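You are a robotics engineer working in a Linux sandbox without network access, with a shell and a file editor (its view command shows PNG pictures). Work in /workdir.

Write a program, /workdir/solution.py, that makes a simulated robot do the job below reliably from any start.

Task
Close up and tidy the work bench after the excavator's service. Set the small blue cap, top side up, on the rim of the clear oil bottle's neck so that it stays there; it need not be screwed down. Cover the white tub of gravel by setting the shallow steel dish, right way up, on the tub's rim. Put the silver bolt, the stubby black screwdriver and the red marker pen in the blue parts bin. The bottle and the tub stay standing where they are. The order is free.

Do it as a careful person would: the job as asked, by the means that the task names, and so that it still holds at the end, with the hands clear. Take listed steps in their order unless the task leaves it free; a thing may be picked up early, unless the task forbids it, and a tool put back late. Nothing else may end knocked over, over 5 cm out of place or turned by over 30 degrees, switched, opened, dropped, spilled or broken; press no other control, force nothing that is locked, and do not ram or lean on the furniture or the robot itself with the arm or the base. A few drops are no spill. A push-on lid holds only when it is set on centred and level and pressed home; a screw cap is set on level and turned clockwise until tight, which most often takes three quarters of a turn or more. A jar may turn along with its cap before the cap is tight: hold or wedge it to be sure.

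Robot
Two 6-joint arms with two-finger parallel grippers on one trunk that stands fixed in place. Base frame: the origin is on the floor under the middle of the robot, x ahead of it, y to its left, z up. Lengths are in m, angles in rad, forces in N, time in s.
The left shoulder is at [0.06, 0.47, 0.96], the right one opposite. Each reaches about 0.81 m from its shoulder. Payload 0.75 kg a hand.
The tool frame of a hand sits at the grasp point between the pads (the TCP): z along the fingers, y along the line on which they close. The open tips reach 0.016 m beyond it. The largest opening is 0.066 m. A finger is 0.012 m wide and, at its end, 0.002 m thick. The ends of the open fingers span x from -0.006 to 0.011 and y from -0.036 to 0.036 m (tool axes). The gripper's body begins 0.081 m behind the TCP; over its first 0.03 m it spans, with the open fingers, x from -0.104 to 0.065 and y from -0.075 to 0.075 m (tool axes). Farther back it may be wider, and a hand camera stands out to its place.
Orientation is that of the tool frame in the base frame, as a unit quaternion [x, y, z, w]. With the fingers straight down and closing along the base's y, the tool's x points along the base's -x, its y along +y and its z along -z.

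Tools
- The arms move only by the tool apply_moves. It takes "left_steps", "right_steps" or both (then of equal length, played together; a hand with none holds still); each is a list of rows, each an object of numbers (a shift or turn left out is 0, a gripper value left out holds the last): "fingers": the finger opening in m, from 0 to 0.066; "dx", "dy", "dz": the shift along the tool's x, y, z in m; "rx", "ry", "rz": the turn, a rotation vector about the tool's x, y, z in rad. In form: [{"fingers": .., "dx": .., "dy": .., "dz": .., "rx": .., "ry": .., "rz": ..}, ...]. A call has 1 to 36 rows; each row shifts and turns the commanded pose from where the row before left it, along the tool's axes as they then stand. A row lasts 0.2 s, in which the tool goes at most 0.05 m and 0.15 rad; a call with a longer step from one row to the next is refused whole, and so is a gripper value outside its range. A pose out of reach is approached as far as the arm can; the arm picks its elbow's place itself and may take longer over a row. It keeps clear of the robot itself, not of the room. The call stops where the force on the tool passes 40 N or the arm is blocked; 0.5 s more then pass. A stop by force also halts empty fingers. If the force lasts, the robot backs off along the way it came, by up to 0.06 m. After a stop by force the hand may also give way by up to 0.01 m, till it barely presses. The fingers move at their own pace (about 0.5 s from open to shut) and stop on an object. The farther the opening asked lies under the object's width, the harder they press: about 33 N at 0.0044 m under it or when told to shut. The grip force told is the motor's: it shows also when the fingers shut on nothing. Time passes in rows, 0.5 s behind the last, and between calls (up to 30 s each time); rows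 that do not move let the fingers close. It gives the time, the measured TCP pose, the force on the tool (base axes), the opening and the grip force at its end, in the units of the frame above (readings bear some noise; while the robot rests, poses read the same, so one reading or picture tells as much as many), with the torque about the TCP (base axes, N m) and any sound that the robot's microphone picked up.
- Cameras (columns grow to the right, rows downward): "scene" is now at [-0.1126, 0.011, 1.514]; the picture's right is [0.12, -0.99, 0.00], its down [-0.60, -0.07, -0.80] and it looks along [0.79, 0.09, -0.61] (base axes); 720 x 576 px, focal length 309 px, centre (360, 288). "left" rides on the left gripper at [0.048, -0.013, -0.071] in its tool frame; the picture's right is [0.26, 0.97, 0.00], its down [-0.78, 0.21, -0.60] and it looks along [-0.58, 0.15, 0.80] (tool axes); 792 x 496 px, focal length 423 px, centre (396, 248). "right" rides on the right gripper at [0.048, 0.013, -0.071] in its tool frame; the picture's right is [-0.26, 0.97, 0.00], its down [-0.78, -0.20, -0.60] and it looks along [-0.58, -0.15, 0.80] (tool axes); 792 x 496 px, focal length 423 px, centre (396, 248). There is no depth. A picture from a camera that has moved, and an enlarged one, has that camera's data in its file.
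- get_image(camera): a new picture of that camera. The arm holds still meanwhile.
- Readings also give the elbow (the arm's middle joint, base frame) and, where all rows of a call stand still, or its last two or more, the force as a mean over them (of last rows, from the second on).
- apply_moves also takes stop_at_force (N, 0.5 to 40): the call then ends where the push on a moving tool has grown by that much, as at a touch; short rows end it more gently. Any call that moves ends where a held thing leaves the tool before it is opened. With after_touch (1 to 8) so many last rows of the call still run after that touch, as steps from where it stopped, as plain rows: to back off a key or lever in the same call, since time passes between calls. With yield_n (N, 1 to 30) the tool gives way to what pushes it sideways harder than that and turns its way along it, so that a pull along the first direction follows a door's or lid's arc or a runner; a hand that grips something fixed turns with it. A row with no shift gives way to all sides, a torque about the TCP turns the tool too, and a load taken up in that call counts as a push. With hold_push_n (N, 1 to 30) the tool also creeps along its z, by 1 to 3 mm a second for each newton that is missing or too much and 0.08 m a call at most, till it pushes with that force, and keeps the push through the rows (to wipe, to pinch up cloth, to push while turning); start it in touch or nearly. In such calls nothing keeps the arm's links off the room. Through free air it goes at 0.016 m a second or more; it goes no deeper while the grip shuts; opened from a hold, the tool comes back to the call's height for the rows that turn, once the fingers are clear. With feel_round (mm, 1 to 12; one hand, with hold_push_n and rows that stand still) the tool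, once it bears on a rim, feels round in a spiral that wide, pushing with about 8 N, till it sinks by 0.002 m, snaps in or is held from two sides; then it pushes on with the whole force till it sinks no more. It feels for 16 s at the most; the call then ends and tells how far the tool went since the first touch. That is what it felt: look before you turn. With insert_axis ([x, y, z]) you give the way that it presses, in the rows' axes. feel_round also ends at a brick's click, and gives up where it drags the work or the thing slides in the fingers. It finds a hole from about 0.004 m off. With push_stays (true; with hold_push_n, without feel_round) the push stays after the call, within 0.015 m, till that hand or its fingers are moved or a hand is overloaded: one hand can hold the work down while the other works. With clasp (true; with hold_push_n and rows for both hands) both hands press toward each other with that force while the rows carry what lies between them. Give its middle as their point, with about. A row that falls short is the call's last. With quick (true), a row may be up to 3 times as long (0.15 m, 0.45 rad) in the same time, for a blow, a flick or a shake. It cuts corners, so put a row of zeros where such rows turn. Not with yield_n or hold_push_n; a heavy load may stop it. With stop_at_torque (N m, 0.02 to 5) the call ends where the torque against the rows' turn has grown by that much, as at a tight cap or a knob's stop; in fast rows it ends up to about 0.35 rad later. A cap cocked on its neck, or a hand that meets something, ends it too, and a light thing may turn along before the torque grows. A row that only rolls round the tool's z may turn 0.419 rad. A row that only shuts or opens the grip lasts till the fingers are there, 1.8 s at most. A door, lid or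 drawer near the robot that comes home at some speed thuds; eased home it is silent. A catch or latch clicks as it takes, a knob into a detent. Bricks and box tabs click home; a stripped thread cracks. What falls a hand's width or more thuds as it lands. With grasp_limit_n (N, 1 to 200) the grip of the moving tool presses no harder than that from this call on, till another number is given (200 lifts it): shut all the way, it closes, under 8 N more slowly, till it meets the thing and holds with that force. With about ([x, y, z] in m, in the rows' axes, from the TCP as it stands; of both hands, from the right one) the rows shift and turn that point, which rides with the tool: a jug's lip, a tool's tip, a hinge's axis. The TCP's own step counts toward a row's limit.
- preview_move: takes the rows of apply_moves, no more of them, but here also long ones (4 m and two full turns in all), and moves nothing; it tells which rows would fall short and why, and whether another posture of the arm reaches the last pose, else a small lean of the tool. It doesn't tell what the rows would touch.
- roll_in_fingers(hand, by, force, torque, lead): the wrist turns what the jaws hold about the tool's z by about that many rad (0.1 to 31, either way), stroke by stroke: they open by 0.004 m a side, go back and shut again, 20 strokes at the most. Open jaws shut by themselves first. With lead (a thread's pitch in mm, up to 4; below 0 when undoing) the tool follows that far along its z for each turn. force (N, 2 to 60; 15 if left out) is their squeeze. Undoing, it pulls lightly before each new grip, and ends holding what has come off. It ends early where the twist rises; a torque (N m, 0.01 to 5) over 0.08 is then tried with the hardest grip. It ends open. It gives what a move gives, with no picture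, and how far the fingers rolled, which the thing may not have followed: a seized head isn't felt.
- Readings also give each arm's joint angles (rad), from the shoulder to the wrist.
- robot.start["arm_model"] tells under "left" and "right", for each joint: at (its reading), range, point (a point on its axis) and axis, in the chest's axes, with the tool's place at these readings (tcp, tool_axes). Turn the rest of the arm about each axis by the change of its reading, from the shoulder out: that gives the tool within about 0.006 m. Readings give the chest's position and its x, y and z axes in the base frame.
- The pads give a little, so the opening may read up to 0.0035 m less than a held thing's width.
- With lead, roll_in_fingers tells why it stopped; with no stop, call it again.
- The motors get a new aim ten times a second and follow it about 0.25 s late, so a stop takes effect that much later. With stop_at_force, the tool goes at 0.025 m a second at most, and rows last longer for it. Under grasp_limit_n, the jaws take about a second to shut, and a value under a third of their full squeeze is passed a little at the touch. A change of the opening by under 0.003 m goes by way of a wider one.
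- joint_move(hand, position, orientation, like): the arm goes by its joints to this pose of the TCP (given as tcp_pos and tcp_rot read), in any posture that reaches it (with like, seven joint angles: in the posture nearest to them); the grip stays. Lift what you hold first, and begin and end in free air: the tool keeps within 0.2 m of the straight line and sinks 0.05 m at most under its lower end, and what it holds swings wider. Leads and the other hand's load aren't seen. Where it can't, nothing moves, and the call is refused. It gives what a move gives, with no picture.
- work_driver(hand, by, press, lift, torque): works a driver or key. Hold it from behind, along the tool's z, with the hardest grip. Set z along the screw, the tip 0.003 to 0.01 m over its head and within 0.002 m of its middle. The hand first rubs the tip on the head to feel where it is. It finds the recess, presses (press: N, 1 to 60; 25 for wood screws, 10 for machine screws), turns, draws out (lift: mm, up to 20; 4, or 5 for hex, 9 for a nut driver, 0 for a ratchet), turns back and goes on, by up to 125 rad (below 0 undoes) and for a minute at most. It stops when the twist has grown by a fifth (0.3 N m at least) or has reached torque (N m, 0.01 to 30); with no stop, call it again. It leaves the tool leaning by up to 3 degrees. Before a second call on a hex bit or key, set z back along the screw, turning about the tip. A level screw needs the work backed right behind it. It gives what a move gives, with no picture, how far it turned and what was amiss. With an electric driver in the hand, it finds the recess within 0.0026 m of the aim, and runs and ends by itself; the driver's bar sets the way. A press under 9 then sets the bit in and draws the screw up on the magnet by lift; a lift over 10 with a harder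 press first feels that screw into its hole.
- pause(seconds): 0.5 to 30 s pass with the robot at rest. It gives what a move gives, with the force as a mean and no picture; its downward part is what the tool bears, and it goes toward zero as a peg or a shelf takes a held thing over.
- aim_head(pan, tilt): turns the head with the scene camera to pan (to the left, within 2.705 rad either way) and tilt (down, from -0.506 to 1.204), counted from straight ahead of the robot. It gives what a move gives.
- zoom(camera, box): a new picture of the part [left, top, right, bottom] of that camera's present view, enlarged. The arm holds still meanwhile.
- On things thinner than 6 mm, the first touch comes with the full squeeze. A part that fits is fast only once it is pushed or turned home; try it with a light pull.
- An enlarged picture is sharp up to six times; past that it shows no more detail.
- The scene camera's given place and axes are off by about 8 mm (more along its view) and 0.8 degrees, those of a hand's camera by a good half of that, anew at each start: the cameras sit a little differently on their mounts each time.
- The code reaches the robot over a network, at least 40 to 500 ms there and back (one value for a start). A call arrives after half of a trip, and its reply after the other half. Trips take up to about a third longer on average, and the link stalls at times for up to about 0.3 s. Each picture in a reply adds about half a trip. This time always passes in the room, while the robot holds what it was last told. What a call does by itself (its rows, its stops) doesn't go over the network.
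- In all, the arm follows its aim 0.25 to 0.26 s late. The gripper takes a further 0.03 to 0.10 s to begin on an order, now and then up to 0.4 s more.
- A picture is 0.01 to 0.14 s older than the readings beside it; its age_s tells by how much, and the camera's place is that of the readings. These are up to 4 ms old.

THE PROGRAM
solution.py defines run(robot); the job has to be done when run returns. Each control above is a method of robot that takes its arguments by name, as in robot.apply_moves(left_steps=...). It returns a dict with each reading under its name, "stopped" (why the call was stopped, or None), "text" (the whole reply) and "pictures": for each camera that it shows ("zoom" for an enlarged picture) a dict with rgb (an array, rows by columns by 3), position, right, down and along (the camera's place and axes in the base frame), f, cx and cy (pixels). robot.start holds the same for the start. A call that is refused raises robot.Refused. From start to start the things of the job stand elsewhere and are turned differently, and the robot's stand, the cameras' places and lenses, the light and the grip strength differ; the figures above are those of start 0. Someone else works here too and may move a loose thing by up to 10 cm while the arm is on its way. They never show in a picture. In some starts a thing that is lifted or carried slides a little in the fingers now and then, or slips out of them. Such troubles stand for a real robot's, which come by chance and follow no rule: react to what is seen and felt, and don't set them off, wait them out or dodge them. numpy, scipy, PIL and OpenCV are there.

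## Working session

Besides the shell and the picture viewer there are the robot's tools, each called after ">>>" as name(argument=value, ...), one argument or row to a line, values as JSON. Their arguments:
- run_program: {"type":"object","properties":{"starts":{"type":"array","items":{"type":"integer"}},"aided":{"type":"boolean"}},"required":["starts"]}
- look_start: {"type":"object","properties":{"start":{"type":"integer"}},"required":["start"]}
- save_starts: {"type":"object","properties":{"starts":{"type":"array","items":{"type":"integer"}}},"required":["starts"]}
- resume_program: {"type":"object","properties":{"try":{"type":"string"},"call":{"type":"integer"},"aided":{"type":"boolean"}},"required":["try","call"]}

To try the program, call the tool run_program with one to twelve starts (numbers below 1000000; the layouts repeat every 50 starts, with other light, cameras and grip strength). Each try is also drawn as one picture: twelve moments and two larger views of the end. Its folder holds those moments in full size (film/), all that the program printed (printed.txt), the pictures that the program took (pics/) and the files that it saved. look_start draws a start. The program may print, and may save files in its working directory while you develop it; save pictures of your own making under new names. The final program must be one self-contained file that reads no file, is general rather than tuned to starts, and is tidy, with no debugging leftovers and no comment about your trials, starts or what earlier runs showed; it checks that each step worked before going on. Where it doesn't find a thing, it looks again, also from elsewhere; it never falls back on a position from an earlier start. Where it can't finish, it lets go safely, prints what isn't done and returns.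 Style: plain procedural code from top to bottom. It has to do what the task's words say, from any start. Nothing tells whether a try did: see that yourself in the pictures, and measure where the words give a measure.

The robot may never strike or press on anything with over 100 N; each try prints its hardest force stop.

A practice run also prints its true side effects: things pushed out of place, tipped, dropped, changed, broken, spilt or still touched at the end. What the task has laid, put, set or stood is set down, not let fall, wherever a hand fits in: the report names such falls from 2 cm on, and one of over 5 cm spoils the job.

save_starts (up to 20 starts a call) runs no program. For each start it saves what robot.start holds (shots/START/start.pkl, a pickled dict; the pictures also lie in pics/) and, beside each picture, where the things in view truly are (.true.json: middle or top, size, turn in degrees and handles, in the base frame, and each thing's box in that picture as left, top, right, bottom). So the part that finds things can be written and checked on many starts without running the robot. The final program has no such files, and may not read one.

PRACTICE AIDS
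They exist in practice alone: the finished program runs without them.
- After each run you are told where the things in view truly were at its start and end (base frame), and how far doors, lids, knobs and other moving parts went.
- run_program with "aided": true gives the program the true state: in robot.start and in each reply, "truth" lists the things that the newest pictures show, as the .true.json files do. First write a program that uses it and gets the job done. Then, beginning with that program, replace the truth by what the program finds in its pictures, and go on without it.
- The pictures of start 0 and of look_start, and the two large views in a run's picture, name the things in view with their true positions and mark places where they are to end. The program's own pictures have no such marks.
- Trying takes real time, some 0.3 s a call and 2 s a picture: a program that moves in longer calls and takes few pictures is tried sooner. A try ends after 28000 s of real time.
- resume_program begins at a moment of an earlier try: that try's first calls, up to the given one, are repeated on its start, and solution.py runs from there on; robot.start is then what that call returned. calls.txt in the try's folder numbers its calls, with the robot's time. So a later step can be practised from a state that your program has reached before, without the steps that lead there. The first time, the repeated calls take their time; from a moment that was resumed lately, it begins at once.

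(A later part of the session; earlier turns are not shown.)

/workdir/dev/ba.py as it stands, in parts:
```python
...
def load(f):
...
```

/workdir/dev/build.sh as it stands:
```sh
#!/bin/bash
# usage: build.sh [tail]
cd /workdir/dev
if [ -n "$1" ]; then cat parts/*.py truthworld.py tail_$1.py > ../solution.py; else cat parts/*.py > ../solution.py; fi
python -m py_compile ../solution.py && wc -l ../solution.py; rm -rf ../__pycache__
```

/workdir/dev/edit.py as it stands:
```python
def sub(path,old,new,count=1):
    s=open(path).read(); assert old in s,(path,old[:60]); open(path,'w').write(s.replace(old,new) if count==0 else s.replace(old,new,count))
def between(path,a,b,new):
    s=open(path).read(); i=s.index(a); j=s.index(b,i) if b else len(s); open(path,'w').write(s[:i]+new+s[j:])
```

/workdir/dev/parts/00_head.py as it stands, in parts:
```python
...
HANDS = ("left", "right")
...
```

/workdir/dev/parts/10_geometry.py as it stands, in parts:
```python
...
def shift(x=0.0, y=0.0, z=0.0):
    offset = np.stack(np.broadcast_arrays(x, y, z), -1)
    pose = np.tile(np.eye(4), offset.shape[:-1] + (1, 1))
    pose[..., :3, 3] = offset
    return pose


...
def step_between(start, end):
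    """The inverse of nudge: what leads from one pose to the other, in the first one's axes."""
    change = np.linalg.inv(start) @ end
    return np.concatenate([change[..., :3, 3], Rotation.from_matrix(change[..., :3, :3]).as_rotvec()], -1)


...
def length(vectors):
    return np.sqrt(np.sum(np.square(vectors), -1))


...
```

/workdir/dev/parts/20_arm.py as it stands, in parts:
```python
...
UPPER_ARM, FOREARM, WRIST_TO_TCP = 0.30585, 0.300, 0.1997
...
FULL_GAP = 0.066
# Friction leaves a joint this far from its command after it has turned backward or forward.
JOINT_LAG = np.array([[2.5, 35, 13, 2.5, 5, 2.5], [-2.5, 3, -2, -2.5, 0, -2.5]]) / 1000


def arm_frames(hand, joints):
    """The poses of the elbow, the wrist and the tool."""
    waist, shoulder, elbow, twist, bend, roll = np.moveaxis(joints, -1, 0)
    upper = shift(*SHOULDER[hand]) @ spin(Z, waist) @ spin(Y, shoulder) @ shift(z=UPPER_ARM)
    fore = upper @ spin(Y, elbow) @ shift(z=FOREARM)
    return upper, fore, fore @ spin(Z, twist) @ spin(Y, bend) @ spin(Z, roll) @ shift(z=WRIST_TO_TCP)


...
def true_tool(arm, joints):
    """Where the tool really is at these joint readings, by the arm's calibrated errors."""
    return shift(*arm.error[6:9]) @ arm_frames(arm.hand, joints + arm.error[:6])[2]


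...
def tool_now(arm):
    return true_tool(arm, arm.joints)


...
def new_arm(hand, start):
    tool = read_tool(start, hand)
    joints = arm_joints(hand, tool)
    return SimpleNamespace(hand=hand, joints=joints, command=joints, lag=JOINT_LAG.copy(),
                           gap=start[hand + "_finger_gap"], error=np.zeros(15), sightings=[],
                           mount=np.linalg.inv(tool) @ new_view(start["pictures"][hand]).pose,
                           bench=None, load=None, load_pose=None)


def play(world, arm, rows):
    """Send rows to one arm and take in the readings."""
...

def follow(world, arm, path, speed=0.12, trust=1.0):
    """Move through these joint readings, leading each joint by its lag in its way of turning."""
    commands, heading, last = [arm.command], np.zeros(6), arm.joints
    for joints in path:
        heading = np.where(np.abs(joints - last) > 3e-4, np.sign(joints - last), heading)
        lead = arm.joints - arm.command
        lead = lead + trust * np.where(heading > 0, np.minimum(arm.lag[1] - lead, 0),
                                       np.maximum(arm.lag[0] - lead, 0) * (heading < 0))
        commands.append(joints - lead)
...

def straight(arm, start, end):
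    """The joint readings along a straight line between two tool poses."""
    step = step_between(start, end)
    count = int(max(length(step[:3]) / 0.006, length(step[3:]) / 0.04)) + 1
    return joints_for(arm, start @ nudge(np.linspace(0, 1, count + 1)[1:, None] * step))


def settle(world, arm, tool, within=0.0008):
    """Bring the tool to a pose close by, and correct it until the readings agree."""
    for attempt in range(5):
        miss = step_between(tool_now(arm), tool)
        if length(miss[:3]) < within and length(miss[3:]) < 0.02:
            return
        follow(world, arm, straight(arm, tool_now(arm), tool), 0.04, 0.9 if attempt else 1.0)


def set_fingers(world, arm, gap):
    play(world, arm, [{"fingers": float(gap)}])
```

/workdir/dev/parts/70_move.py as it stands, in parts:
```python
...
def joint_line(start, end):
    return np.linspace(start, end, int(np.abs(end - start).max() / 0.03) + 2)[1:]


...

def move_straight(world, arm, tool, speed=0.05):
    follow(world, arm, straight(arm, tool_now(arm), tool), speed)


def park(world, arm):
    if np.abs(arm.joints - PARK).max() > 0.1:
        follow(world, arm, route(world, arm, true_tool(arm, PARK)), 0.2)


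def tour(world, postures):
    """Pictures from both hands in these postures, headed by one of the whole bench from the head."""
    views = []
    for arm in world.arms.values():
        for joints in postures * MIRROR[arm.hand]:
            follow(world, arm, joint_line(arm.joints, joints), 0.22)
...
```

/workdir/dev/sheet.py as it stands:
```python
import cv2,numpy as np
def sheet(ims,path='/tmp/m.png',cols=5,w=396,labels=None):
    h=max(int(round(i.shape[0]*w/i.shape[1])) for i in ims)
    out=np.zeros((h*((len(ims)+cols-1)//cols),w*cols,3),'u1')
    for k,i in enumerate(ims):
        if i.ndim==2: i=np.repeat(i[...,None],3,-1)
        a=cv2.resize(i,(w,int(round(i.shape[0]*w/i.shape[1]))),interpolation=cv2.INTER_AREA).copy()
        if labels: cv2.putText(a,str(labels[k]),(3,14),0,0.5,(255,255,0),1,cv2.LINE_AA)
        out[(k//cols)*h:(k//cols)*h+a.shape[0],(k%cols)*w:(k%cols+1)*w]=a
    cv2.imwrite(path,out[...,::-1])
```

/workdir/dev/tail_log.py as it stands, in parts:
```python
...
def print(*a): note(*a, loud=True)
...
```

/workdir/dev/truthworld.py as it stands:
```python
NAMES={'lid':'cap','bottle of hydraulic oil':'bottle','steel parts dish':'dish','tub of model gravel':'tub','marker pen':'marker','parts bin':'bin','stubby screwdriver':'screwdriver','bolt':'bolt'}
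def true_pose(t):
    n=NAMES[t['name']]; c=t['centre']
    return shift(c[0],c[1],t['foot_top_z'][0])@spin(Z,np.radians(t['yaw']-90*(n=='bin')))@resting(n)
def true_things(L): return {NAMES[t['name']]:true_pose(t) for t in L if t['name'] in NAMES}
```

```bash
cd /workdir/dev; cat edit.py; python - <<'E'
from edit import *
p='parts/20_arm.py'
sub(p,'''# Friction leaves a joint this far from its command after it has turned backward or forward.
JOINT_LAG = np.array([[2.5, 35, 13, 2.5, 5, 2.5], [-2.5, 3, -2, -2.5, 0, -2.5]]) / 1000
''','''JOINT_SAG = np.array([0, 0.01, 0.005, 0, 0, 0])
''')
sub(p,'''joints=joints, command=joints, lag=JOINT_LAG.copy(),
                           gap=''','''joints=joints, command=joints,
                           gap=''')
between(p,'def follow(','def straight(','''def slack(joints):
    """How far friction lets each joint trail its command; at the shoulder this grows with the reach."""
    reach = UPPER_ARM * np.sin(joints[1]) + FOREARM * np.sin(joints[1] + joints[2])
    return np.array([2, 2 + 34 * reach, 6, 2, 2, 2]) / 1000


def rows_along(hand, commands, speed):
    """Evenly paced rows for apply_moves that lead through these joint commands."""
    tools = arm_frames(hand, commands)[2]
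    steps = step_between(tools[:-1], tools[1:])
    sizes = [length(steps[:, :3]), 0.35 * length(steps[:, 3:]), 0.3 * length(np.diff(commands, axis=0))]
    travel = np.r_[0, np.cumsum(np.max(sizes, 0) + 1e-9)]
    count = int(travel[-1] / (0.2 * speed)) + 1
    shares = np.ones(count) if count < 4 else np.r_[0.3, 0.7, np.ones(count - 2), 0.7, 0.3]
    marks = np.r_[0, np.cumsum(shares)] * travel[-1] / count
    tools = arm_frames(hand, np.stack([np.interp(marks, travel, column) for column in commands.T], -1))[2]
    return [dict(zip(("dx", "dy", "dz", "rx", "ry", "rz"), step))
            for step in step_between(tools[:-1], tools[1:]).tolist()]


def follow(world, arm, path, speed):
    """Move through these joint readings, leading each joint by its slack in its way of turning."""
    commands, heading = [arm.command], np.zeros(6)
    turned_at = farthest = arm.joints
    for joints in path:
        turning = (np.abs(joints - farthest) > 0.001) & (np.sign(joints - farthest) != heading)
        heading = np.where(turning, np.sign(joints - farthest), heading)
        turned_at = np.where(turning, farthest, turned_at)
        farthest = np.where((joints - farthest) * heading > 0, joints, farthest)
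        commands.append(np.where(heading == 0, arm.command, joints - JOINT_SAG + heading * slack(joints)))
    rows = rows_along(arm.hand, np.array(commands), speed)
    for first in range(0, len(rows), 36):
        play(world, arm, rows[first:first + 36])
    # Moves are relative, so the command that the robot really holds is inferred from the readings.
    lead, limit = commands[-1] + JOINT_SAG - arm.joints, slack(arm.joints)
    sliding = (arm.joints - turned_at) * heading > 0.003
    lead = np.where(sliding, 0.25 * lead + 0.75 * heading * limit, np.clip(lead, -limit, limit))
    arm.command = arm.joints - JOINT_SAG + lead


''')
between(p,'def settle(','def set_fingers(','''def move_straight(world, arm, tool, speed=0.05):
    follow(world, arm, straight(arm, tool_now(arm), tool), speed)


def settle(world, arm, tool, within):
    """Bring the tool to a pose close by, and correct it until the readings agree."""
    for attempt in range(6):
        miss = step_between(tool_now(arm), tool)
        if length(miss[:3]) < within * (1 + attempt / 8) and length(miss[3:]) < 0.03:
            return
        move_straight(world, arm, tool)


''')
between('parts/70_move.py','def move_straight(','def park(','')
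E
sed -n '/^def slack/,$p' parts/20_arm.py | grep -c '^def'; grep -n '^def' parts/20_arm.py parts/70_move.py
cat > tail_lag.py <<'E'
import time, pickle
np.set_printoptions(precision=1, suppress=True, linewidth=200)
def run(robot):
    world = SimpleNamespace(robot=robot, arms={hand: new_arm(hand, robot.start) for hand in HANDS}, things={}, random=np.random.default_rng(0))
    for hand, post in (('left', [-0.85, 0.55, 0.87, 0.7, 1.4, 1.05]), ('left', [0.1, -0.1, 1.5, 0.0, 1.7, -2.0]), ('left', [-0.3, 0.45, 0.8, -0.3, 1.7, 2.0])):
        arm = world.arms[hand]; post = np.array(post)
        follow(world, arm, joint_line(arm.joints, post), 0.2); base = true_tool(arm, post)
        print('arrive', (tool_now(arm) - base)[:3, 3] * 1000)
        for d in ([0, 0, 0], [0, 0, -.028], [0.003, 0, -.028], [0, 0, 0], [0, .003, .002], [0, 0, -.01]):
            goal = shift(*d) @ base; out = []
            for k in range(4):
                move_straight(world, arm, goal); out.append(str((tool_now(arm) - goal)[:3, 3] * 1000))
            print(d, *out)
E
./build.sh lag
```

```text
def sub(path,old,new,count=1):
    s=open(path).read(); assert old in s,(path,old[:60]); open(path,'w').write(s.replace(old,new) if count==0 else s.replace(old,new,count))
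def between(path,a,b,new):
    s=open(path).read(); i=s.index(a); j=s.index(b,i) if b else len(s); open(path,'w').write(s[:i]+new+s[j:])
7
parts/20_arm.py:12:def arm_frames(hand, joints):
parts/20_arm.py:20:def wrist_offset(hand, tool):
parts/20_arm.py:24:def arm_joints(hand, tool):
parts/20_arm.py:38:def true_tool(arm, joints):
parts/20_arm.py:43:def joints_for(arm, tool):
parts/20_arm.py:48:def tool_now(arm):
parts/20_arm.py:52:def read_tool(reply, hand):
parts/20_arm.py:56:def new_arm(hand, start):
parts/20_arm.py:65:def play(world, arm, rows):
parts/20_arm.py:75:def slack(joints):
parts/20_arm.py:81:def rows_along(hand, commands, speed):
parts/20_arm.py:95:def follow(world, arm, path, speed):
parts/20_arm.py:115:def straight(arm, start, end):
parts/20_arm.py:122:def move_straight(world, arm, tool, speed=0.05):
parts/20_arm.py:126:def settle(world, arm, tool, within):
parts/20_arm.py:135:def set_fingers(world, arm, gap):
parts/70_move.py:17:def lowest_point(arm, tool):
parts/70_move.py:24:def climb(world, arm, poses, level, ignore):
parts/70_move.py:34:def joint_line(start, end):
parts/70_move.py:38:def apart(one, other):
parts/70_move.py:44:def route(world, arm, goal, ignore=()):
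parts/70_move.py:61:def park(world, arm):
parts/70_move.py:66:def tour(world, postures):
parts/70_move.py:77:def survey(world):
1345 ../solution.py
```

>>> run_program(
  starts=[4,0,7],
)

```text
start 4: the program ran to its end; ended at 112 s after 77 calls; force stops 0; side effects: none; picture: runs/015_start4/film.png
truly, at the start (base frame, m): lid middle [0.49, -0.35, 0.908], turned -90.0 degrees; bottle of hydraulic oil middle [0.335, -0.176, 0.994], turned 46.0 degrees; steel parts dish middle [0.57, 0.11, 0.921], turned -90.0 degrees; tub of model gravel middle [0.503, -0.077, 0.943], turned 114.0 degrees; marker pen middle [0.433, 0.487, 0.909], turned 151.0 degrees; parts bin middle [0.438, 0.299, 0.962], turned -85.0 degrees; stubby screwdriver middle [0.35, 0.151, 0.916], turned 76.0 degrees; bolt middle [0.356, 0.021, 0.909], turned -88.0 degrees
truly, at the end (base frame, m): lid middle [0.49, -0.35, 0.908], turned -90.0 degrees; bottle of hydraulic oil middle [0.335, -0.176, 0.994], turned 46.0 degrees; steel parts dish middle [0.57, 0.11, 0.921], turned -90.0 degrees; tub of model gravel middle [0.503, -0.077, 0.943], turned 114.0 degrees; marker pen middle [0.433, 0.487, 0.909], turned 151.0 degrees; parts bin middle [0.438, 0.299, 0.962], turned -85.0 degrees; stubby screwdriver middle [0.35, 0.151, 0.916], turned 76.0 degrees; bolt middle [0.356, 0.021, 0.909], turned -88.0 degrees; charger start key middle [0.752, 0.341, 0.941], slid to -0.0 (shut 0.0, open 0.002); left bench drawer middle [0.468, 0.365, 0.789], slid to 0.0 (shut 0.0, open 0.34); test card middle [0.72, 0.11, 0.901]; kitchen scale middle [0.67, 0.56, 0.909], turned -90.0 degrees; pack charger middle [0.828, 0.37, 0.92], turned -90.0 degrees
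truly, parts that move: charger start key slides from 0 (shut) to 2 (open) mm: -0 at the start, -0 to -0 on the way, -0 at the end; left bench drawer slides from 0 (shut) to 340 (open) mm: 0 at the start, 0 to 0 on the way, 0 at the end
arrive [-0.1 -0.   1.2]
[0, 0, 0] [ 0.8 -0.   0.1] [ 0.  -1.8 -3.4] [-0.9 -0.8 -0.7] [-1.1  1.1  2.4]
[0, 0, -0.028] [0.7 2.5 2.7] [0.7 1.9 0.7] [ 0.  -0.8 -0.4] [ 1.6 -0.3 -0.6]
[0.003, 0, -0.028] [-0.3  1.1 -1.4] [-1.3  1.9 -1.7] [-1.   0.6  1.1] [-0.4 -0.3  0.1]
[0, 0, 0] [ 0.4 -0.  -0.3] [ 0.  -1.1  0.3] [-0.4 -0.9 -0.8] [-0.6  0.4 -0.5]
[0, 0.003, 0.002] [ 0.3 -0.3 -0.5] [ 0.3  0.1 -0. ] [ 1.  -0.2  0.4] [0.2 0.5 0.4]
[0, 0, -0.01] [-0.3  0.2  0.4] [-0.3 -0.1 -1.3] [-0.3  0.4 -2.1] [1.  1.2 2.6]
arrive [-1.8  1.8  1.6]
[0, 0, 0] [-1.6  0.7 -0.4] [-0.   0.   0.5] [ 0.4  0.4 -0.1] [ 0.1 -0.8 -0.7]
[0, 0, -0.028] [-0.9 -0.4  1. ] [ 0.4 -0.1  0.3] [ 0.8 -0.2 -0.5] [ 1.3 -0.9  0.1]
[0.003, 0, -0.028] [-0.5  0.3  1.4] [1.  0.6 1.3] [ 0.8 -0.9  0.7] [0.5 0.9 0.5]
[0, 0, 0] [-1.2  0.  -1.7] [-1.2 -0.4  0.4] [ 0.5 -0.7  0.5] [ 0.8 -0.4  0.4]
[0, 0.003, 0.002] [-0.7  0.1 -1.1] [-0.3  1.1  0. ] [-0.1  0.8  0.1] [-0.2  0.8  0.1]
[0, 0, -0.01] [ 0.1 -1.3 -0.3] [-0.3 -0.1  0.3] [ 0.4  0.4 -0.3] [ 0.5 -0.7 -0.2]
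arrive [ 2.   2.9 -3.1]
[0, 0, 0] [ 1.2  1.4 -1.5] [ 0.2 -0.1  3. ] [-0.3 -0.2  1.5] [ 0.2 -0.9 -0.3]
[0, 0, -0.028] [-0.  -0.9 -1.7] [ 0.5 -0.4 -1.8] [ 0.3  0.5 -0.7] [ 0.2  0.4 -0.2]
[0.003, 0, -0.028] [-1.7  1.   2.1] [1.  0.4 0.6] [ 0.3 -0.5 -1. ] [0.1 0.2 0.9]
[0, 0, 0] [-0.6 -0.5 -0.9] [ 0.2 -0.3  0.1] [ 0.6  0.7 -0.4] [-0.2 -1.1 -2.1]
[0, 0.003, 0.002] [-0.9 -0.8  1.4] [0.2 1.4 1.4] [ 0.3  0.4 -0.7] [0.5 0.3 1.1]
[0, 0, -0.01] [ 0.3  0.2 -0. ] [-0.7 -1.5 -0.3] [0.1 0.2 2.1] [ 0.4 -0.1 -0. ]

start 0: the program ran to its end; ended at 113 s after 77 calls; force stops 0; side effects: none; picture: runs/015_start0/film.png
truly, at the start (base frame, m): lid middle [0.54, -0.4, 0.908], turned -90.0 degrees; bottle of hydraulic oil middle [0.448, -0.296, 0.994], turned 173.0 degrees; steel parts dish middle [0.652, 0.054, 0.921], turned -89.0 degrees; tub of model gravel middle [0.409, -0.094, 0.943], turned -33.0 degrees; marker pen middle [0.444, 0.399, 0.909], turned 176.0 degrees; parts bin middle [0.457, 0.252, 0.962], turned 91.0 degrees; stubby screwdriver middle [0.472, 0.115, 0.916], turned -47.0 degrees; bolt middle [0.413, 0.034, 0.909], turned 6.0 degrees; kitchen scale tare button middle [0.634, 0.455, 0.919], slid to -0.0 (shut 0.0, open 0.002)
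truly, at the end (base frame, m): lid middle [0.54, -0.4, 0.908], turned -90.0 degrees; bottle of hydraulic oil middle [0.448, -0.296, 0.994], turned 173.0 degrees; steel parts dish middle [0.652, 0.054, 0.921], turned -89.0 degrees; tub of model gravel middle [0.409, -0.094, 0.943], turned -33.0 degrees; marker pen middle [0.444, 0.399, 0.909], turned 176.0 degrees; parts bin middle [0.457, 0.252, 0.962], turned 91.0 degrees; stubby screwdriver middle [0.472, 0.115, 0.916], turned -47.0 degrees; bolt middle [0.413, 0.034, 0.909], turned 6.0 degrees; kitchen scale tare button middle [0.634, 0.455, 0.919], slid to -0.0 (shut 0.0, open 0.002); left bench drawer middle [0.518, 0.315, 0.789], slid to 0.0 (shut 0.0, open 0.34); charger start key middle [0.802, 0.291, 0.941], slid to -0.0 (shut 0.0, open 0.002); kitchen scale middle [0.72, 0.51, 0.909], turned -90.0 degrees; test card middle [0.77, 0.06, 0.901]
truly, parts that move: kitchen scale tare button slides from 0 (shut) to 2 (open) mm: -0 at the start, -0 to -0 on the way, -0 at the end; left bench drawer slides from 0 (shut) to 340 (open) mm: 0 at the start, 0 to 0 on the way, 0 at the end; charger start key slides from 0 (shut) to 2 (open) mm: -0 at the start, -0 to -0 on the way, -0 at the end
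arrive [-1.  -1.1 -3. ]
[0, 0, 0] [ 0.  -1.1 -2.3] [-0.2 -0.1  0.4] [0.4 0.2 0.5] [ 0.7  0.8 -0.1]
[0, 0, -0.028] [ 0.7 -0.7  0.7] [ 0.4 -0.   0.3] [0.3 0.1 0.4] [0.2 0.1 0.5]
[0.003, 0, -0.028] [-0.7 -0.5 -2.3] [ 0.2  0.7 -0.9] [0.6 0.2 1.8] [ 0.  -0.5  1. ]
[0, 0, 0] [-0.6  0.3 -3.3] [ 0.  -0.7 -0.2] [-0.3 -0.1 -0.5] [-0.3 -0.1  0.5]
[0, 0.003, 0.002] [ 0.6 -1.4 -0.9] [-0.3  0.5  1.8] [-0.4  1.4  0.1] [-0.8 -0.  -0.3]
[0, 0, -0.01] [ 0.3 -0.9  1.4] [ 0.2 -0.8 -1.2] [-0.4 -0.1 -1.1] [-0.2 -0.1  0.7]
arrive [-0.6  2.4  2.3]
[0, 0, 0] [-1.5  1.4  0.6] [-0.1  0.  -0.8] [ 0.3  0.1 -0.4] [0.5 0.1 0.2]
[0, 0, -0.028] [ 0.2 -0.2  1. ] [ 0.6 -0.2 -0.7] [-0.  -0.2 -1.3] [ 0.8 -0.7 -0.5]
[0.003, 0, -0.028] [-1.1 -0.3  1.1] [ 1.2 -0.1 -0.3] [0.7 0.1 0.1] [ 0.3 -0.2  0.7]
[0, 0, 0] [-0.3  0.1 -1.3] [-0.1  1.3 -0.6] [-0.7  0.   0.1] [-0.4 -1.1  0.2]
[0, 0.003, 0.002] [ 0.5  1.1 -0.7] [0.8 0.6 1.4] [ 1.1 -1.   1.5] [-0.4  0.9 -0.1]
[0, 0, -0.01] [-0.2  0.   0.4] [-0.2  0.  -0.5] [-0.4 -0.7 -0.5] [-0.2 -0.9 -0.2]
arrive [ 2.2  0.1 -5. ]
[0, 0, 0] [ 1.2  0.5 -3. ] [ 0.4 -0.   0.8] [ 0.1 -0.5  1.2] [-0.6 -0.4 -0.2]
[0, 0, -0.028] [ 0.1 -0.4  0.7] [-0.2 -0.3 -0.1] [-1.2 -0.4  2.1] [ 0.6  0.7 -0.6]
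[0.003, 0, -0.028] [-0.5 -0.1 -0.9] [ 0.6 -0.2  0.1] [-1.3 -0.2  0.6] [-1.7 -0.   0.7]
[0, 0, 0] [1.2 1.3 0.1] [0.5 0.1 0.3] [ 0.5 -1.3  0.6] [-0.3 -0.6  0.4]
[0, 0.003, 0.002] [0.3 0.8 0.6] [1.  0.5 0.5] [-0.9 -0.  -0.6] [-0.1 -0.5  0.2]
[0, 0, -0.01] [1.2 0.6 0.9] [-0.2 -0.4 -0.1] [-0.3 -0.5  0.2] [-0.1 -0.  -0. ]

start 7: the program ran to its end; ended at 100 s after 77 calls; force stops 0; side effects: none; picture: runs/015_start7/film.png
truly, at the start (base frame, m): lid middle [0.44, -0.4, 0.908], turned -90.0 degrees; bottle of hydraulic oil middle [0.38, -0.22, 0.994], turned 8.0 degrees; steel parts dish middle [0.51, 0.06, 0.921], turned -90.0 degrees; tub of model gravel middle [0.493, -0.089, 0.943], turned -4.0 degrees; marker pen middle [0.418, 0.507, 0.909], turned -143.0 degrees; parts bin middle [0.435, 0.292, 0.962], turned -88.0 degrees; stubby screwdriver middle [0.29, 0.123, 0.916], turned 110.0 degrees; bolt middle [0.331, -0.051, 0.909], turned -138.0 degrees; kitchen scale tare button middle [0.534, 0.455, 0.919], slid to -0.0 (shut 0.0, open 0.002); kitchen scale middle [0.62, 0.51, 0.909], turned -90.0 degrees; left bench drawer middle [0.418, 0.315, 0.789], slid to 0.0 (shut 0.0, open 0.34); right bench drawer middle [0.418, -0.27, 0.789], slid to 0.0 (shut 0.0, open 0.34)
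truly, at the end (base frame, m): lid middle [0.44, -0.4, 0.908], turned -90.0 degrees; bottle of hydraulic oil middle [0.38, -0.22, 0.994], turned 8.0 degrees; steel parts dish middle [0.51, 0.06, 0.921], turned -90.0 degrees; tub of model gravel middle [0.493, -0.089, 0.943], turned -4.0 degrees; marker pen middle [0.418, 0.507, 0.909], turned -143.0 degrees; parts bin middle [0.435, 0.292, 0.962], turned -88.0 degrees; stubby screwdriver middle [0.29, 0.123, 0.916], turned 110.0 degrees; bolt middle [0.331, -0.051, 0.909], turned -138.0 degrees; kitchen scale tare button middle [0.534, 0.455, 0.919], slid to -0.0 (shut 0.0, open 0.002); left bench drawer middle [0.418, 0.315, 0.789], slid to 0.0 (shut 0.0, open 0.34); kitchen scale middle [0.62, 0.51, 0.909], turned -90.0 degrees; pack charger middle [0.778, 0.32, 0.92], turned -90.0 degrees; test card middle [0.67, 0.06, 0.901]; battery pack with the green stripe middle [0.83, 0.18, 0.914], turned -86.0 degrees; rubber stamp middle [0.8, 0.08, 0.939], turned -90.0 degrees; right bench drawer middle [0.418, -0.27, 0.789], slid to 0.0 (shut 0.0, open 0.34)
truly, parts that move: kitchen scale tare button slides from 0 (shut) to 2 (open) mm: -0 at the start, -0 to -0 on the way, -0 at the end; left bench drawer slides from 0 (shut) to 340 (open) mm: 0 at the start, 0 to 0 on the way, 0 at the end; right bench drawer slides from 0 (shut) to 340 (open) mm: 0 at the start, 0 to 0 on the way, 0 at the end
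arrive [-0.6 -0.5 -2.3]
[0, 0, 0] [ 0.5 -2.7  4.3] [ 0.4 -0.4 -1.1] [ 0.5  0.1 -3.1] [-0.7  1.3  2.2]
[0, 0, -0.028] [-0.5  0.9  0.8] [0.1 1.2 1.2] [-0.9 -0.3 -0.4] [-0.4 -0.6 -1.2]
[0.003, 0, -0.028] [ 0.4 -1.  -0.7] [ 0.1  1.2 -1. ] [ 0.4  2.3 -0. ] [ 1.6 -1.3  3. ]
[0, 0, 0] [0.8 0.1 0.7] [ 0.3 -0.1 -2.4] [-0.4  0.5  0.1] [-1.3  0.1  2.3]
[0, 0.003, 0.002] [-0.5 -1.3 -0.4] [ 0.  -0.2 -0.7] [ 0.   0.1 -0.3] [-0.5  0.6 -0.6]
[0, 0, -0.01] [0.  1.2 1.1] [ 0.9 -0.4 -1.8] [ 1.  -0.9 -2.1] [ 0.4 -0.2 -2.9]
arrive [-0.6  1.4  1.5]
[0, 0, 0] [-1.5  1.6  0.8] [-0.3 -0.3  1. ] [0.5 0.3 0.3] [ 0.9 -0.9  0. ]
[0, 0, -0.028] [0.5 1.4 0.1] [-0.  -0.6 -0.4] [-0.2 -0.5 -0.4] [-0.4 -0.4  0. ]
[0.003, 0, -0.028] [-0.6  0.1 -0.5] [-0.2  0.1 -0.3] [ 0.3 -0.1 -0.1] [1.  0.3 0. ]
[0, 0, 0] [0.5 0.1 1.2] [0.2 1.5 1.2] [-0.3 -0.2  0.3] [-0.5  0.  -0.2]
[0, 0.003, 0.002] [-0.5  0.9 -1.2] [ 0.2  0.4 -0.6] [-0.3  0.1  0.3] [-0.  -0.4  0.6]
[0, 0, -0.01] [ 0.3  0.7 -1.5] [ 0.1 -1.1 -0.3] [-0.2  0.5  0.5] [-0.1 -0.8  0.9]
arrive [ 0.8  0.5 -4.4]
[0, 0, 0] [ 0.8 -0.4 -0.9] [-0.  -0.6  0.4] [-0.7  0.3  1. ] [ 0.9 -1.6 -0.5]
[0, 0, -0.028] [-0.9  0.7  1.1] [-0.9 -0.1  0.1] [ 0.2 -0.   0.8] [0.2 0.5 0.6]
[0.003, 0, -0.028] [0.5 0.3 0.7] [ 0.6  0.2 -2.8] [ 0.5 -1.   1.5] [ 0.5 -1.5 -2.4]
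[0, 0, 0] [-0.3  0.7  2.1] [0.7 1.1 1.1] [ 0.1  0.9 -1. ] [-0.  -0.3  1.1]
[0, 0.003, 0.002] [-0.9 -0.6 -1.7] [-1.  -0.6 -0.3] [0.5 0.1 0.1] [ 0.2 -0.2  0.5]
[0, 0, -0.01] [ 0.5  1.1 -0.4] [ 0.4  1.2 -0.4] [-0.2 -0.  -0.3] [-0.7 -0.2  0.7]
```

```bash
cd /workdir; for r in runs/015_*; do echo $r; cat $r/printed.txt; done
```

```text
runs/015_start0
arrive [-1.  -1.1 -3. ]
[0, 0, 0] [ 0.  -1.1 -2.3] [-0.2 -0.1  0.4] [0.4 0.2 0.5] [ 0.7  0.8 -0.1]
[0, 0, -0.028] [ 0.7 -0.7  0.7] [ 0.4 -0.   0.3] [0.3 0.1 0.4] [0.2 0.1 0.5]
[0.003, 0, -0.028] [-0.7 -0.5 -2.3] [ 0.2  0.7 -0.9] [0.6 0.2 1.8] [ 0.  -0.5  1. ]
[0, 0, 0] [-0.6  0.3 -3.3] [ 0.  -0.7 -0.2] [-0.3 -0.1 -0.5] [-0.3 -0.1  0.5]
[0, 0.003, 0.002] [ 0.6 -1.4 -0.9] [-0.3  0.5  1.8] [-0.4  1.4  0.1] [-0.8 -0.  -0.3]
[0, 0, -0.01] [ 0.3 -0.9  1.4] [ 0.2 -0.8 -1.2] [-0.4 -0.1 -1.1] [-0.2 -0.1  0.7]
arrive [-0.6  2.4  2.3]
[0, 0, 0] [-1.5  1.4  0.6] [-0.1  0.  -0.8] [ 0.3  0.1 -0.4] [0.5 0.1 0.2]
[0, 0, -0.028] [ 0.2 -0.2  1. ] [ 0.6 -0.2 -0.7] [-0.  -0.2 -1.3] [ 0.8 -0.7 -0.5]
[0.003, 0, -0.028] [-1.1 -0.3  1.1] [ 1.2 -0.1 -0.3] [0.7 0.1 0.1] [ 0.3 -0.2  0.7]
[0, 0, 0] [-0.3  0.1 -1.3] [-0.1  1.3 -0.6] [-0.7  0.   0.1] [-0.4 -1.1  0.2]
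[0, 0.003, 0.002] [ 0.5  1.1 -0.7] [0.8 0.6 1.4] [ 1.1 -1.   1.5] [-0.4  0.9 -0.1]
[0, 0, -0.01] [-0.2  0.   0.4] [-0.2  0.  -0.5] [-0.4 -0.7 -0.5] [-0.2 -0.9 -0.2]
arrive [ 2.2  0.1 -5. ]
[0, 0, 0] [ 1.2  0.5 -3. ] [ 0.4 -0.   0.8] [ 0.1 -0.5  1.2] [-0.6 -0.4 -0.2]
[0, 0, -0.028] [ 0.1 -0.4  0.7] [-0.2 -0.3 -0.1] [-1.2 -0.4  2.1] [ 0.6  0.7 -0.6]
[0.003, 0, -0.028] [-0.5 -0.1 -0.9] [ 0.6 -0.2  0.1] [-1.3 -0.2  0.6] [-1.7 -0.   0.7]
[0, 0, 0] [1.2 1.3 0.1] [0.5 0.1 0.3] [ 0.5 -1.3  0.6] [-0.3 -0.6  0.4]
[0, 0.003, 0.002] [0.3 0.8 0.6] [1.  0.5 0.5] [-0.9 -0.  -0.6] [-0.1 -0.5  0.2]
[0, 0, -0.01] [1.2 0.6 0.9] [-0.2 -0.4 -0.1] [-0.3 -0.5  0.2] [-0.1 -0.  -0. ]
runs/015_start4
arrive [-0.1 -0.   1.2]
[0, 0, 0] [ 0.8 -0.   0.1] [ 0.  -1.8 -3.4] [-0.9 -0.8 -0.7] [-1.1  1.1  2.4]
[0, 0, -0.028] [0.7 2.5 2.7] [0.7 1.9 0.7] [ 0.  -0.8 -0.4] [ 1.6 -0.3 -0.6]
[0.003, 0, -0.028] [-0.3  1.1 -1.4] [-1.3  1.9 -1.7] [-1.   0.6  1.1] [-0.4 -0.3  0.1]
[0, 0, 0] [ 0.4 -0.  -0.3] [ 0.  -1.1  0.3] [-0.4 -0.9 -0.8] [-0.6  0.4 -0.5]
[0, 0.003, 0.002] [ 0.3 -0.3 -0.5] [ 0.3  0.1 -0. ] [ 1.  -0.2  0.4] [0.2 0.5 0.4]
[0, 0, -0.01] [-0.3  0.2  0.4] [-0.3 -0.1 -1.3] [-0.3  0.4 -2.1] [1.  1.2 2.6]
arrive [-1.8  1.8  1.6]
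[0, 0, 0] [-1.6  0.7 -0.4] [-0.   0.   0.5] [ 0.4  0.4 -0.1] [ 0.1 -0.8 -0.7]
[0, 0, -0.028] [-0.9 -0.4  1. ] [ 0.4 -0.1  0.3] [ 0.8 -0.2 -0.5] [ 1.3 -0.9  0.1]
[0.003, 0, -0.028] [-0.5  0.3  1.4] [1.  0.6 1.3] [ 0.8 -0.9  0.7] [0.5 0.9 0.5]
[0, 0, 0] [-1.2  0.  -1.7] [-1.2 -0.4  0.4] [ 0.5 -0.7  0.5] [ 0.8 -0.4  0.4]
[0, 0.003, 0.002] [-0.7  0.1 -1.1] [-0.3  1.1  0. ] [-0.1  0.8  0.1] [-0.2  0.8  0.1]
[0, 0, -0.01] [ 0.1 -1.3 -0.3] [-0.3 -0.1  0.3] [ 0.4  0.4 -0.3] [ 0.5 -0.7 -0.2]
arrive [ 2.   2.9 -3.1]
[0, 0, 0] [ 1.2  1.4 -1.5] [ 0.2 -0.1  3. ] [-0.3 -0.2  1.5] [ 0.2 -0.9 -0.3]
[0, 0, -0.028] [-0.  -0.9 -1.7] [ 0.5 -0.4 -1.8] [ 0.3  0.5 -0.7] [ 0.2  0.4 -0.2]
[0.003, 0, -0.028] [-1.7  1.   2.1] [1.  0.4 0.6] [ 0.3 -0.5 -1. ] [0.1 0.2 0.9]
[0, 0, 0] [-0.6 -0.5 -0.9] [ 0.2 -0.3  0.1] [ 0.6  0.7 -0.4] [-0.2 -1.1 -2.1]
[0, 0.003, 0.002] [-0.9 -0.8  1.4] [0.2 1.4 1.4] [ 0.3  0.4 -0.7] [0.5 0.3 1.1]
[0, 0, -0.01] [ 0.3  0.2 -0. ] [-0.7 -1.5 -0.3] [0.1 0.2 2.1] [ 0.4 -0.1 -0. ]
runs/015_start7
arrive [-0.6 -0.5 -2.3]
[0, 0, 0] [ 0.5 -2.7  4.3] [ 0.4 -0.4 -1.1] [ 0.5  0.1 -3.1] [-0.7  1.3  2.2]
[0, 0, -0.028] [-0.5  0.9  0.8] [0.1 1.2 1.2] [-0.9 -0.3 -0.4] [-0.4 -0.6 -1.2]
[0.003, 0, -0.028] [ 0.4 -1.  -0.7] [ 0.1  1.2 -1. ] [ 0.4  2.3 -0. ] [ 1.6 -1.3  3. ]
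[0, 0, 0] [0.8 0.1 0.7] [ 0.3 -0.1 -2.4] [-0.4  0.5  0.1] [-1.3  0.1  2.3]
[0, 0.003, 0.002] [-0.5 -1.3 -0.4] [ 0.  -0.2 -0.7] [ 0.   0.1 -0.3] [-0.5  0.6 -0.6]
[0, 0, -0.01] [0.  1.2 1.1] [ 0.9 -0.4 -1.8] [ 1.  -0.9 -2.1] [ 0.4 -0.2 -2.9]
arrive [-0.6  1.4  1.5]
[0, 0, 0] [-1.5  1.6  0.8] [-0.3 -0.3  1. ] [0.5 0.3 0.3] [ 0.9 -0.9  0. ]
[0, 0, -0.028] [0.5 1.4 0.1] [-0.  -0.6 -0.4] [-0.2 -0.5 -0.4] [-0.4 -0.4  0. ]
[0.003, 0, -0.028] [-0.6  0.1 -0.5] [-0.2  0.1 -0.3] [ 0.3 -0.1 -0.1] [1.  0.3 0. ]
[0, 0, 0] [0.5 0.1 1.2] [0.2 1.5 1.2] [-0.3 -0.2  0.3] [-0.5  0.  -0.2]
[0, 0.003, 0.002] [-0.5  0.9 -1.2] [ 0.2  0.4 -0.6] [-0.3  0.1  0.3] [-0.  -0.4  0.6]
[0, 0, -0.01] [ 0.3  0.7 -1.5] [ 0.1 -1.1 -0.3] [-0.2  0.5  0.5] [-0.1 -0.8  0.9]
arrive [ 0.8  0.5 -4.4]
[0, 0, 0] [ 0.8 -0.4 -0.9] [-0.  -0.6  0.4] [-0.7  0.3  1. ] [ 0.9 -1.6 -0.5]
[0, 0, -0.028] [-0.9  0.7  1.1] [-0.9 -0.1  0.1] [ 0.2 -0.   0.8] [0.2 0.5 0.6]
[0.003, 0, -0.028] [0.5 0.3 0.7] [ 0.6  0.2 -2.8] [ 0.5 -1.   1.5] [ 0.5 -1.5 -2.4]
[0, 0, 0] [-0.3  0.7  2.1] [0.7 1.1 1.1] [ 0.1  0.9 -1. ] [-0.  -0.3  1.1]
[0, 0.003, 0.002] [-0.9 -0.6 -1.7] [-1.  -0.6 -0.3] [0.5 0.1 0.1] [ 0.2 -0.2  0.5]
[0, 0, -0.01] [ 0.5  1.1 -0.4] [ 0.4  1.2 -0.4] [-0.2 -0.  -0.3] [-0.7 -0.2  0.7]
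```

```bash
cd /workdir/dev; python - <<'E'
exec(open('load.py').read())
import os
for run in sorted(glob.glob('/workdir/runs/00[78]_*')):
    try: L=pickle.load(open(run+'/log.pkl','rb'))
    except Exception as e: print(run,e); continue
    last={}; lastr=None
    for k,(tag,pic,rd,truth) in enumerate(L):
        for t in truth or []:
            n=NAMES.get(t['name'])
            if not n: continue
            c=np.array(t['centre'])
            if n in last and length(c-last[n][0])>0.025 and abs(c[2]-last[n][0][2])<0.003 and c[2]<0.999:
                k0,r0=last[n][1:]
                print(os.path.basename(run),n,last[n][0],'->',c,'entries',k0,k,'t',r0['time'],rd['time'],L[k0][0],tag)
                for r in (r0,rd): print('     L',r['left_tcp_pos'],'R',r['right_tcp_pos'])
            last[n]=(c,k,rd)
E
ls /workdir/runs/008_start19; head -30 /workdir/runs/008_start19/calls.txt | cut -c1-150
```

```text
calls.txt
film.png
log.pkl
match.pkl
printed.txt
solution.py
1 2.0 s joint_move
2 2.8 s joint_move
3 4.0 s aim_head
4 5.0 s pause
5 5.1 s get_image
6 5.3 s zoom
7 5.4 s zoom
8 5.6 s zoom
9 6.7 s apply_moves
10 7.8 s pause
11 7.8 s get_image
12 11.3 s apply_moves
13 12.4 s pause
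14 12.5 s get_image
15 13.9 s apply_moves
16 19.9 s apply_moves
17 21.1 s apply_moves
18 22.2 s pause
19 22.3 s get_image
20 24.2 s apply_moves
21 25.3 s pause
22 25.4 s get_image
23 26.7 s apply_moves
24 34.5 s apply_moves
25 37.9 s apply_moves
26 39.3 s apply_moves
27 40.4 s pause
28 40.5 s get_image
29 48.5 s apply_moves
30 51.5 s apply_movesTraceback (most recent call last):
  File "<stdin>", line 9, in <module>
TypeError: string indices must be integers, not 'str'
```

```bash
cd /workdir/dev; python - <<'E'
exec(open('load.py').read())
import os
for run in sorted(glob.glob('/workdir/runs/00[78]_*')):
    try: L=pickle.load(open(run+'/log.pkl','rb'))
    except Exception as e: print(run,e); continue
    last={}; lastr=None
    for k,(tag,pic,rd,truth) in enumerate(L):
        for t in (truth.values() if isinstance(truth,dict) else truth or []):
            n=NAMES.get(t['name'])
            if not n: continue
            c=np.array(t['centre'])
            if n in last and length(c-last[n][0])>0.025 and abs(c[2]-last[n][0][2])<0.003 and c[2]<0.999:
                k0,r0=last[n][1:]
                print(os.path.basename(run),n,last[n][0],'->',c,'entries',k0,k,'t',r0.get('time'),rd.get('time'),L[k0][0],tag)
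                for kk in range(max(k0-3,0),k+1): r=L[kk][2]; print('     ',kk,L[kk][0],r.get('time'),'L',r.get('left_tcp_pos'),'R',r.get('right_tcp_pos'))
            last[n]=(c,k,rd)
E
```

```text
007_start13 screwdriver [0.432 0.066 0.916] -> [0.473 0.11  0.916] entries 10 11 t 73.7 80.5 left:stubby screwdriver left:bolt
      7 left:marker pen 27.4 L [0.478, 0.4558, 1.0066] R [0.301, -0.4695, 1.1576]
      8 left:parts bin 43.8 L [0.4893, 0.2374, 1.1166] R [0.3012, -0.4695, 1.1574]
      9 left:parts bin 54.5 L [0.5072, 0.2527, 1.1126] R [0.3012, -0.4696, 1.1574]
      10 left:stubby screwdriver 73.7 L [0.4175, 0.0595, 1.0152] R [0.3013, -0.4696, 1.1573]
      11 left:bolt 80.5 L [0.3304, 0.1118, 0.9747] R [0.3013, -0.4696, 1.1573]
008_start19 bin [0.534 0.281 0.962] -> [0.601 0.258 0.962] entries 8 9 t 40.4 52.6 left:parts bin left:parts bin
      5 left:None 12.4 L [0.3315, 0.1718, 1.1559] R [0.3002, -0.4698, 1.1577]
      6 left:marker pen 22.2 L [0.4616, 0.5264, 1.0158] R [0.3003, -0.4698, 1.1574]
      7 left:marker pen 25.3 L [0.4625, 0.5171, 1.0096] R [0.3003, -0.4698, 1.1574]
      8 left:parts bin 40.4 L [0.5117, 0.2683, 1.1066] R [0.3004, -0.4698, 1.1572]
      9 left:parts bin 52.6 L [0.5262, 0.284, 1.0968] R [0.3005, -0.4698, 1.1569]
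```

```bash
cd /workdir/dev; python - <<'E'
exec(open('load.py').read())
for run,nm,rng in (('007_start13','stubby screwdriver',range(8,16)),('008_start19','parts bin',range(5,13))):
    L=pickle.load(open(f'/workdir/runs/{run}/log.pkl','rb'))
    for k in rng:
        tag,pic,rd,truth=L[k]; T=truth if isinstance(truth,dict) else {t['name']:t for t in truth}
        print(run,k,tag,rd.get('time'),rd.get('left_tcp_pos'),rd.get('left_finger_gap'),T[nm]['centre'],T[nm]['yaw'])
E
sed -n 20,48p /workdir/runs/008_start19/calls.txt | tr '\n' ';'; cat /workdir/runs/008_start19/printed.txt | cut -c1-200 | head -30;  cat /workdir/runs/007_start13/printed.txt | cut -c1-200 | head -20
```

```text
007_start13 8 left:parts bin 43.8 [0.4893, 0.2374, 1.1166] 0.066 [0.432, 0.066, 0.916] -2.0
007_start13 9 left:parts bin 54.5 [0.5072, 0.2527, 1.1126] 0.066 [0.432, 0.066, 0.916] -2.0
007_start13 10 left:stubby screwdriver 73.7 [0.4175, 0.0595, 1.0152] 0.066 [0.432, 0.066, 0.916] -2.0
007_start13 11 left:bolt 80.5 [0.3304, 0.1118, 0.9747] 0.066 [0.473, 0.11, 0.916] -14.0
007_start13 12 left:steel parts dish 93.3 [0.5335, 0.1163, 1.1014] 0.066 [0.473, 0.11, 0.916] -14.0
007_start13 13 left:gap 104.5 [0.298, 0.4698, 1.1601] 0.0343 [0.473, 0.11, 0.916] -14.0
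007_start13 14 left:gap 106.7 [0.2979, 0.4697, 1.1596] 0.01 [0.473, 0.11, 0.916] -14.0
007_start13 15 right:None 111.4 [0.2979, 0.4696, 1.1589] 0.0658 [0.473, 0.11, 0.916] -14.0
008_start19 5 left:None 12.4 [0.3315, 0.1718, 1.1559] 0.0661 [0.534, 0.281, 0.962] -78.0
008_start19 6 left:marker pen 22.2 [0.4616, 0.5264, 1.0158] 0.0661 [0.534, 0.281, 0.962] -78.0
008_start19 7 left:marker pen 25.3 [0.4625, 0.5171, 1.0096] 0.0661 [0.534, 0.281, 0.962] -78.0
008_start19 8 left:parts bin 40.4 [0.5117, 0.2683, 1.1066] 0.0661 [0.534, 0.281, 0.962] -78.0
008_start19 9 left:parts bin 52.6 [0.5262, 0.284, 1.0968] 0.0661 [0.601, 0.258, 0.962] -78.0
008_start19 10 left:stubby screwdriver 59.5 [0.384, 0.1338, 1.0131] 0.0661 [0.601, 0.258, 0.962] -78.0
008_start19 11 left:bolt 71.5 [0.4293, 0.1208, 1.0123] 0.0661 [0.601, 0.258, 0.962] -78.0
008_start19 12 left:steel parts dish 87.4 [0.5581, 0.0632, 1.0345] 0.0661 [0.601, 0.258, 0.962] -78.0
20 24.2 s apply_moves;21 25.3 s pause;22 25.4 s get_image;23 26.7 s apply_moves;24 34.5 s apply_moves;25 37.9 s apply_moves;26 39.3 s apply_moves;27 40.4 s pause;28 40.5 s get_image;29 48.5 s apply_moves;30 51.5 s apply_moves;31 52.6 s pause;32 52.7 s get_image;33 54.0 s apply_moves;34 57.2 s apply_moves;35 58.4 s apply_moves;36 59.5 s pause;37 59.6 s get_image;38 67.6 s apply_moves;39 70.4 s apply_moves;40 71.5 s pause;41 71.6 s get_image;42 73.0 s apply_moves;43 80.9 s apply_moves;44 85.1 s apply_moves;45 86.3 s apply_moves;46 87.4 s pause;47 87.5 s get_image;48 89.7 s apply_moves;
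```

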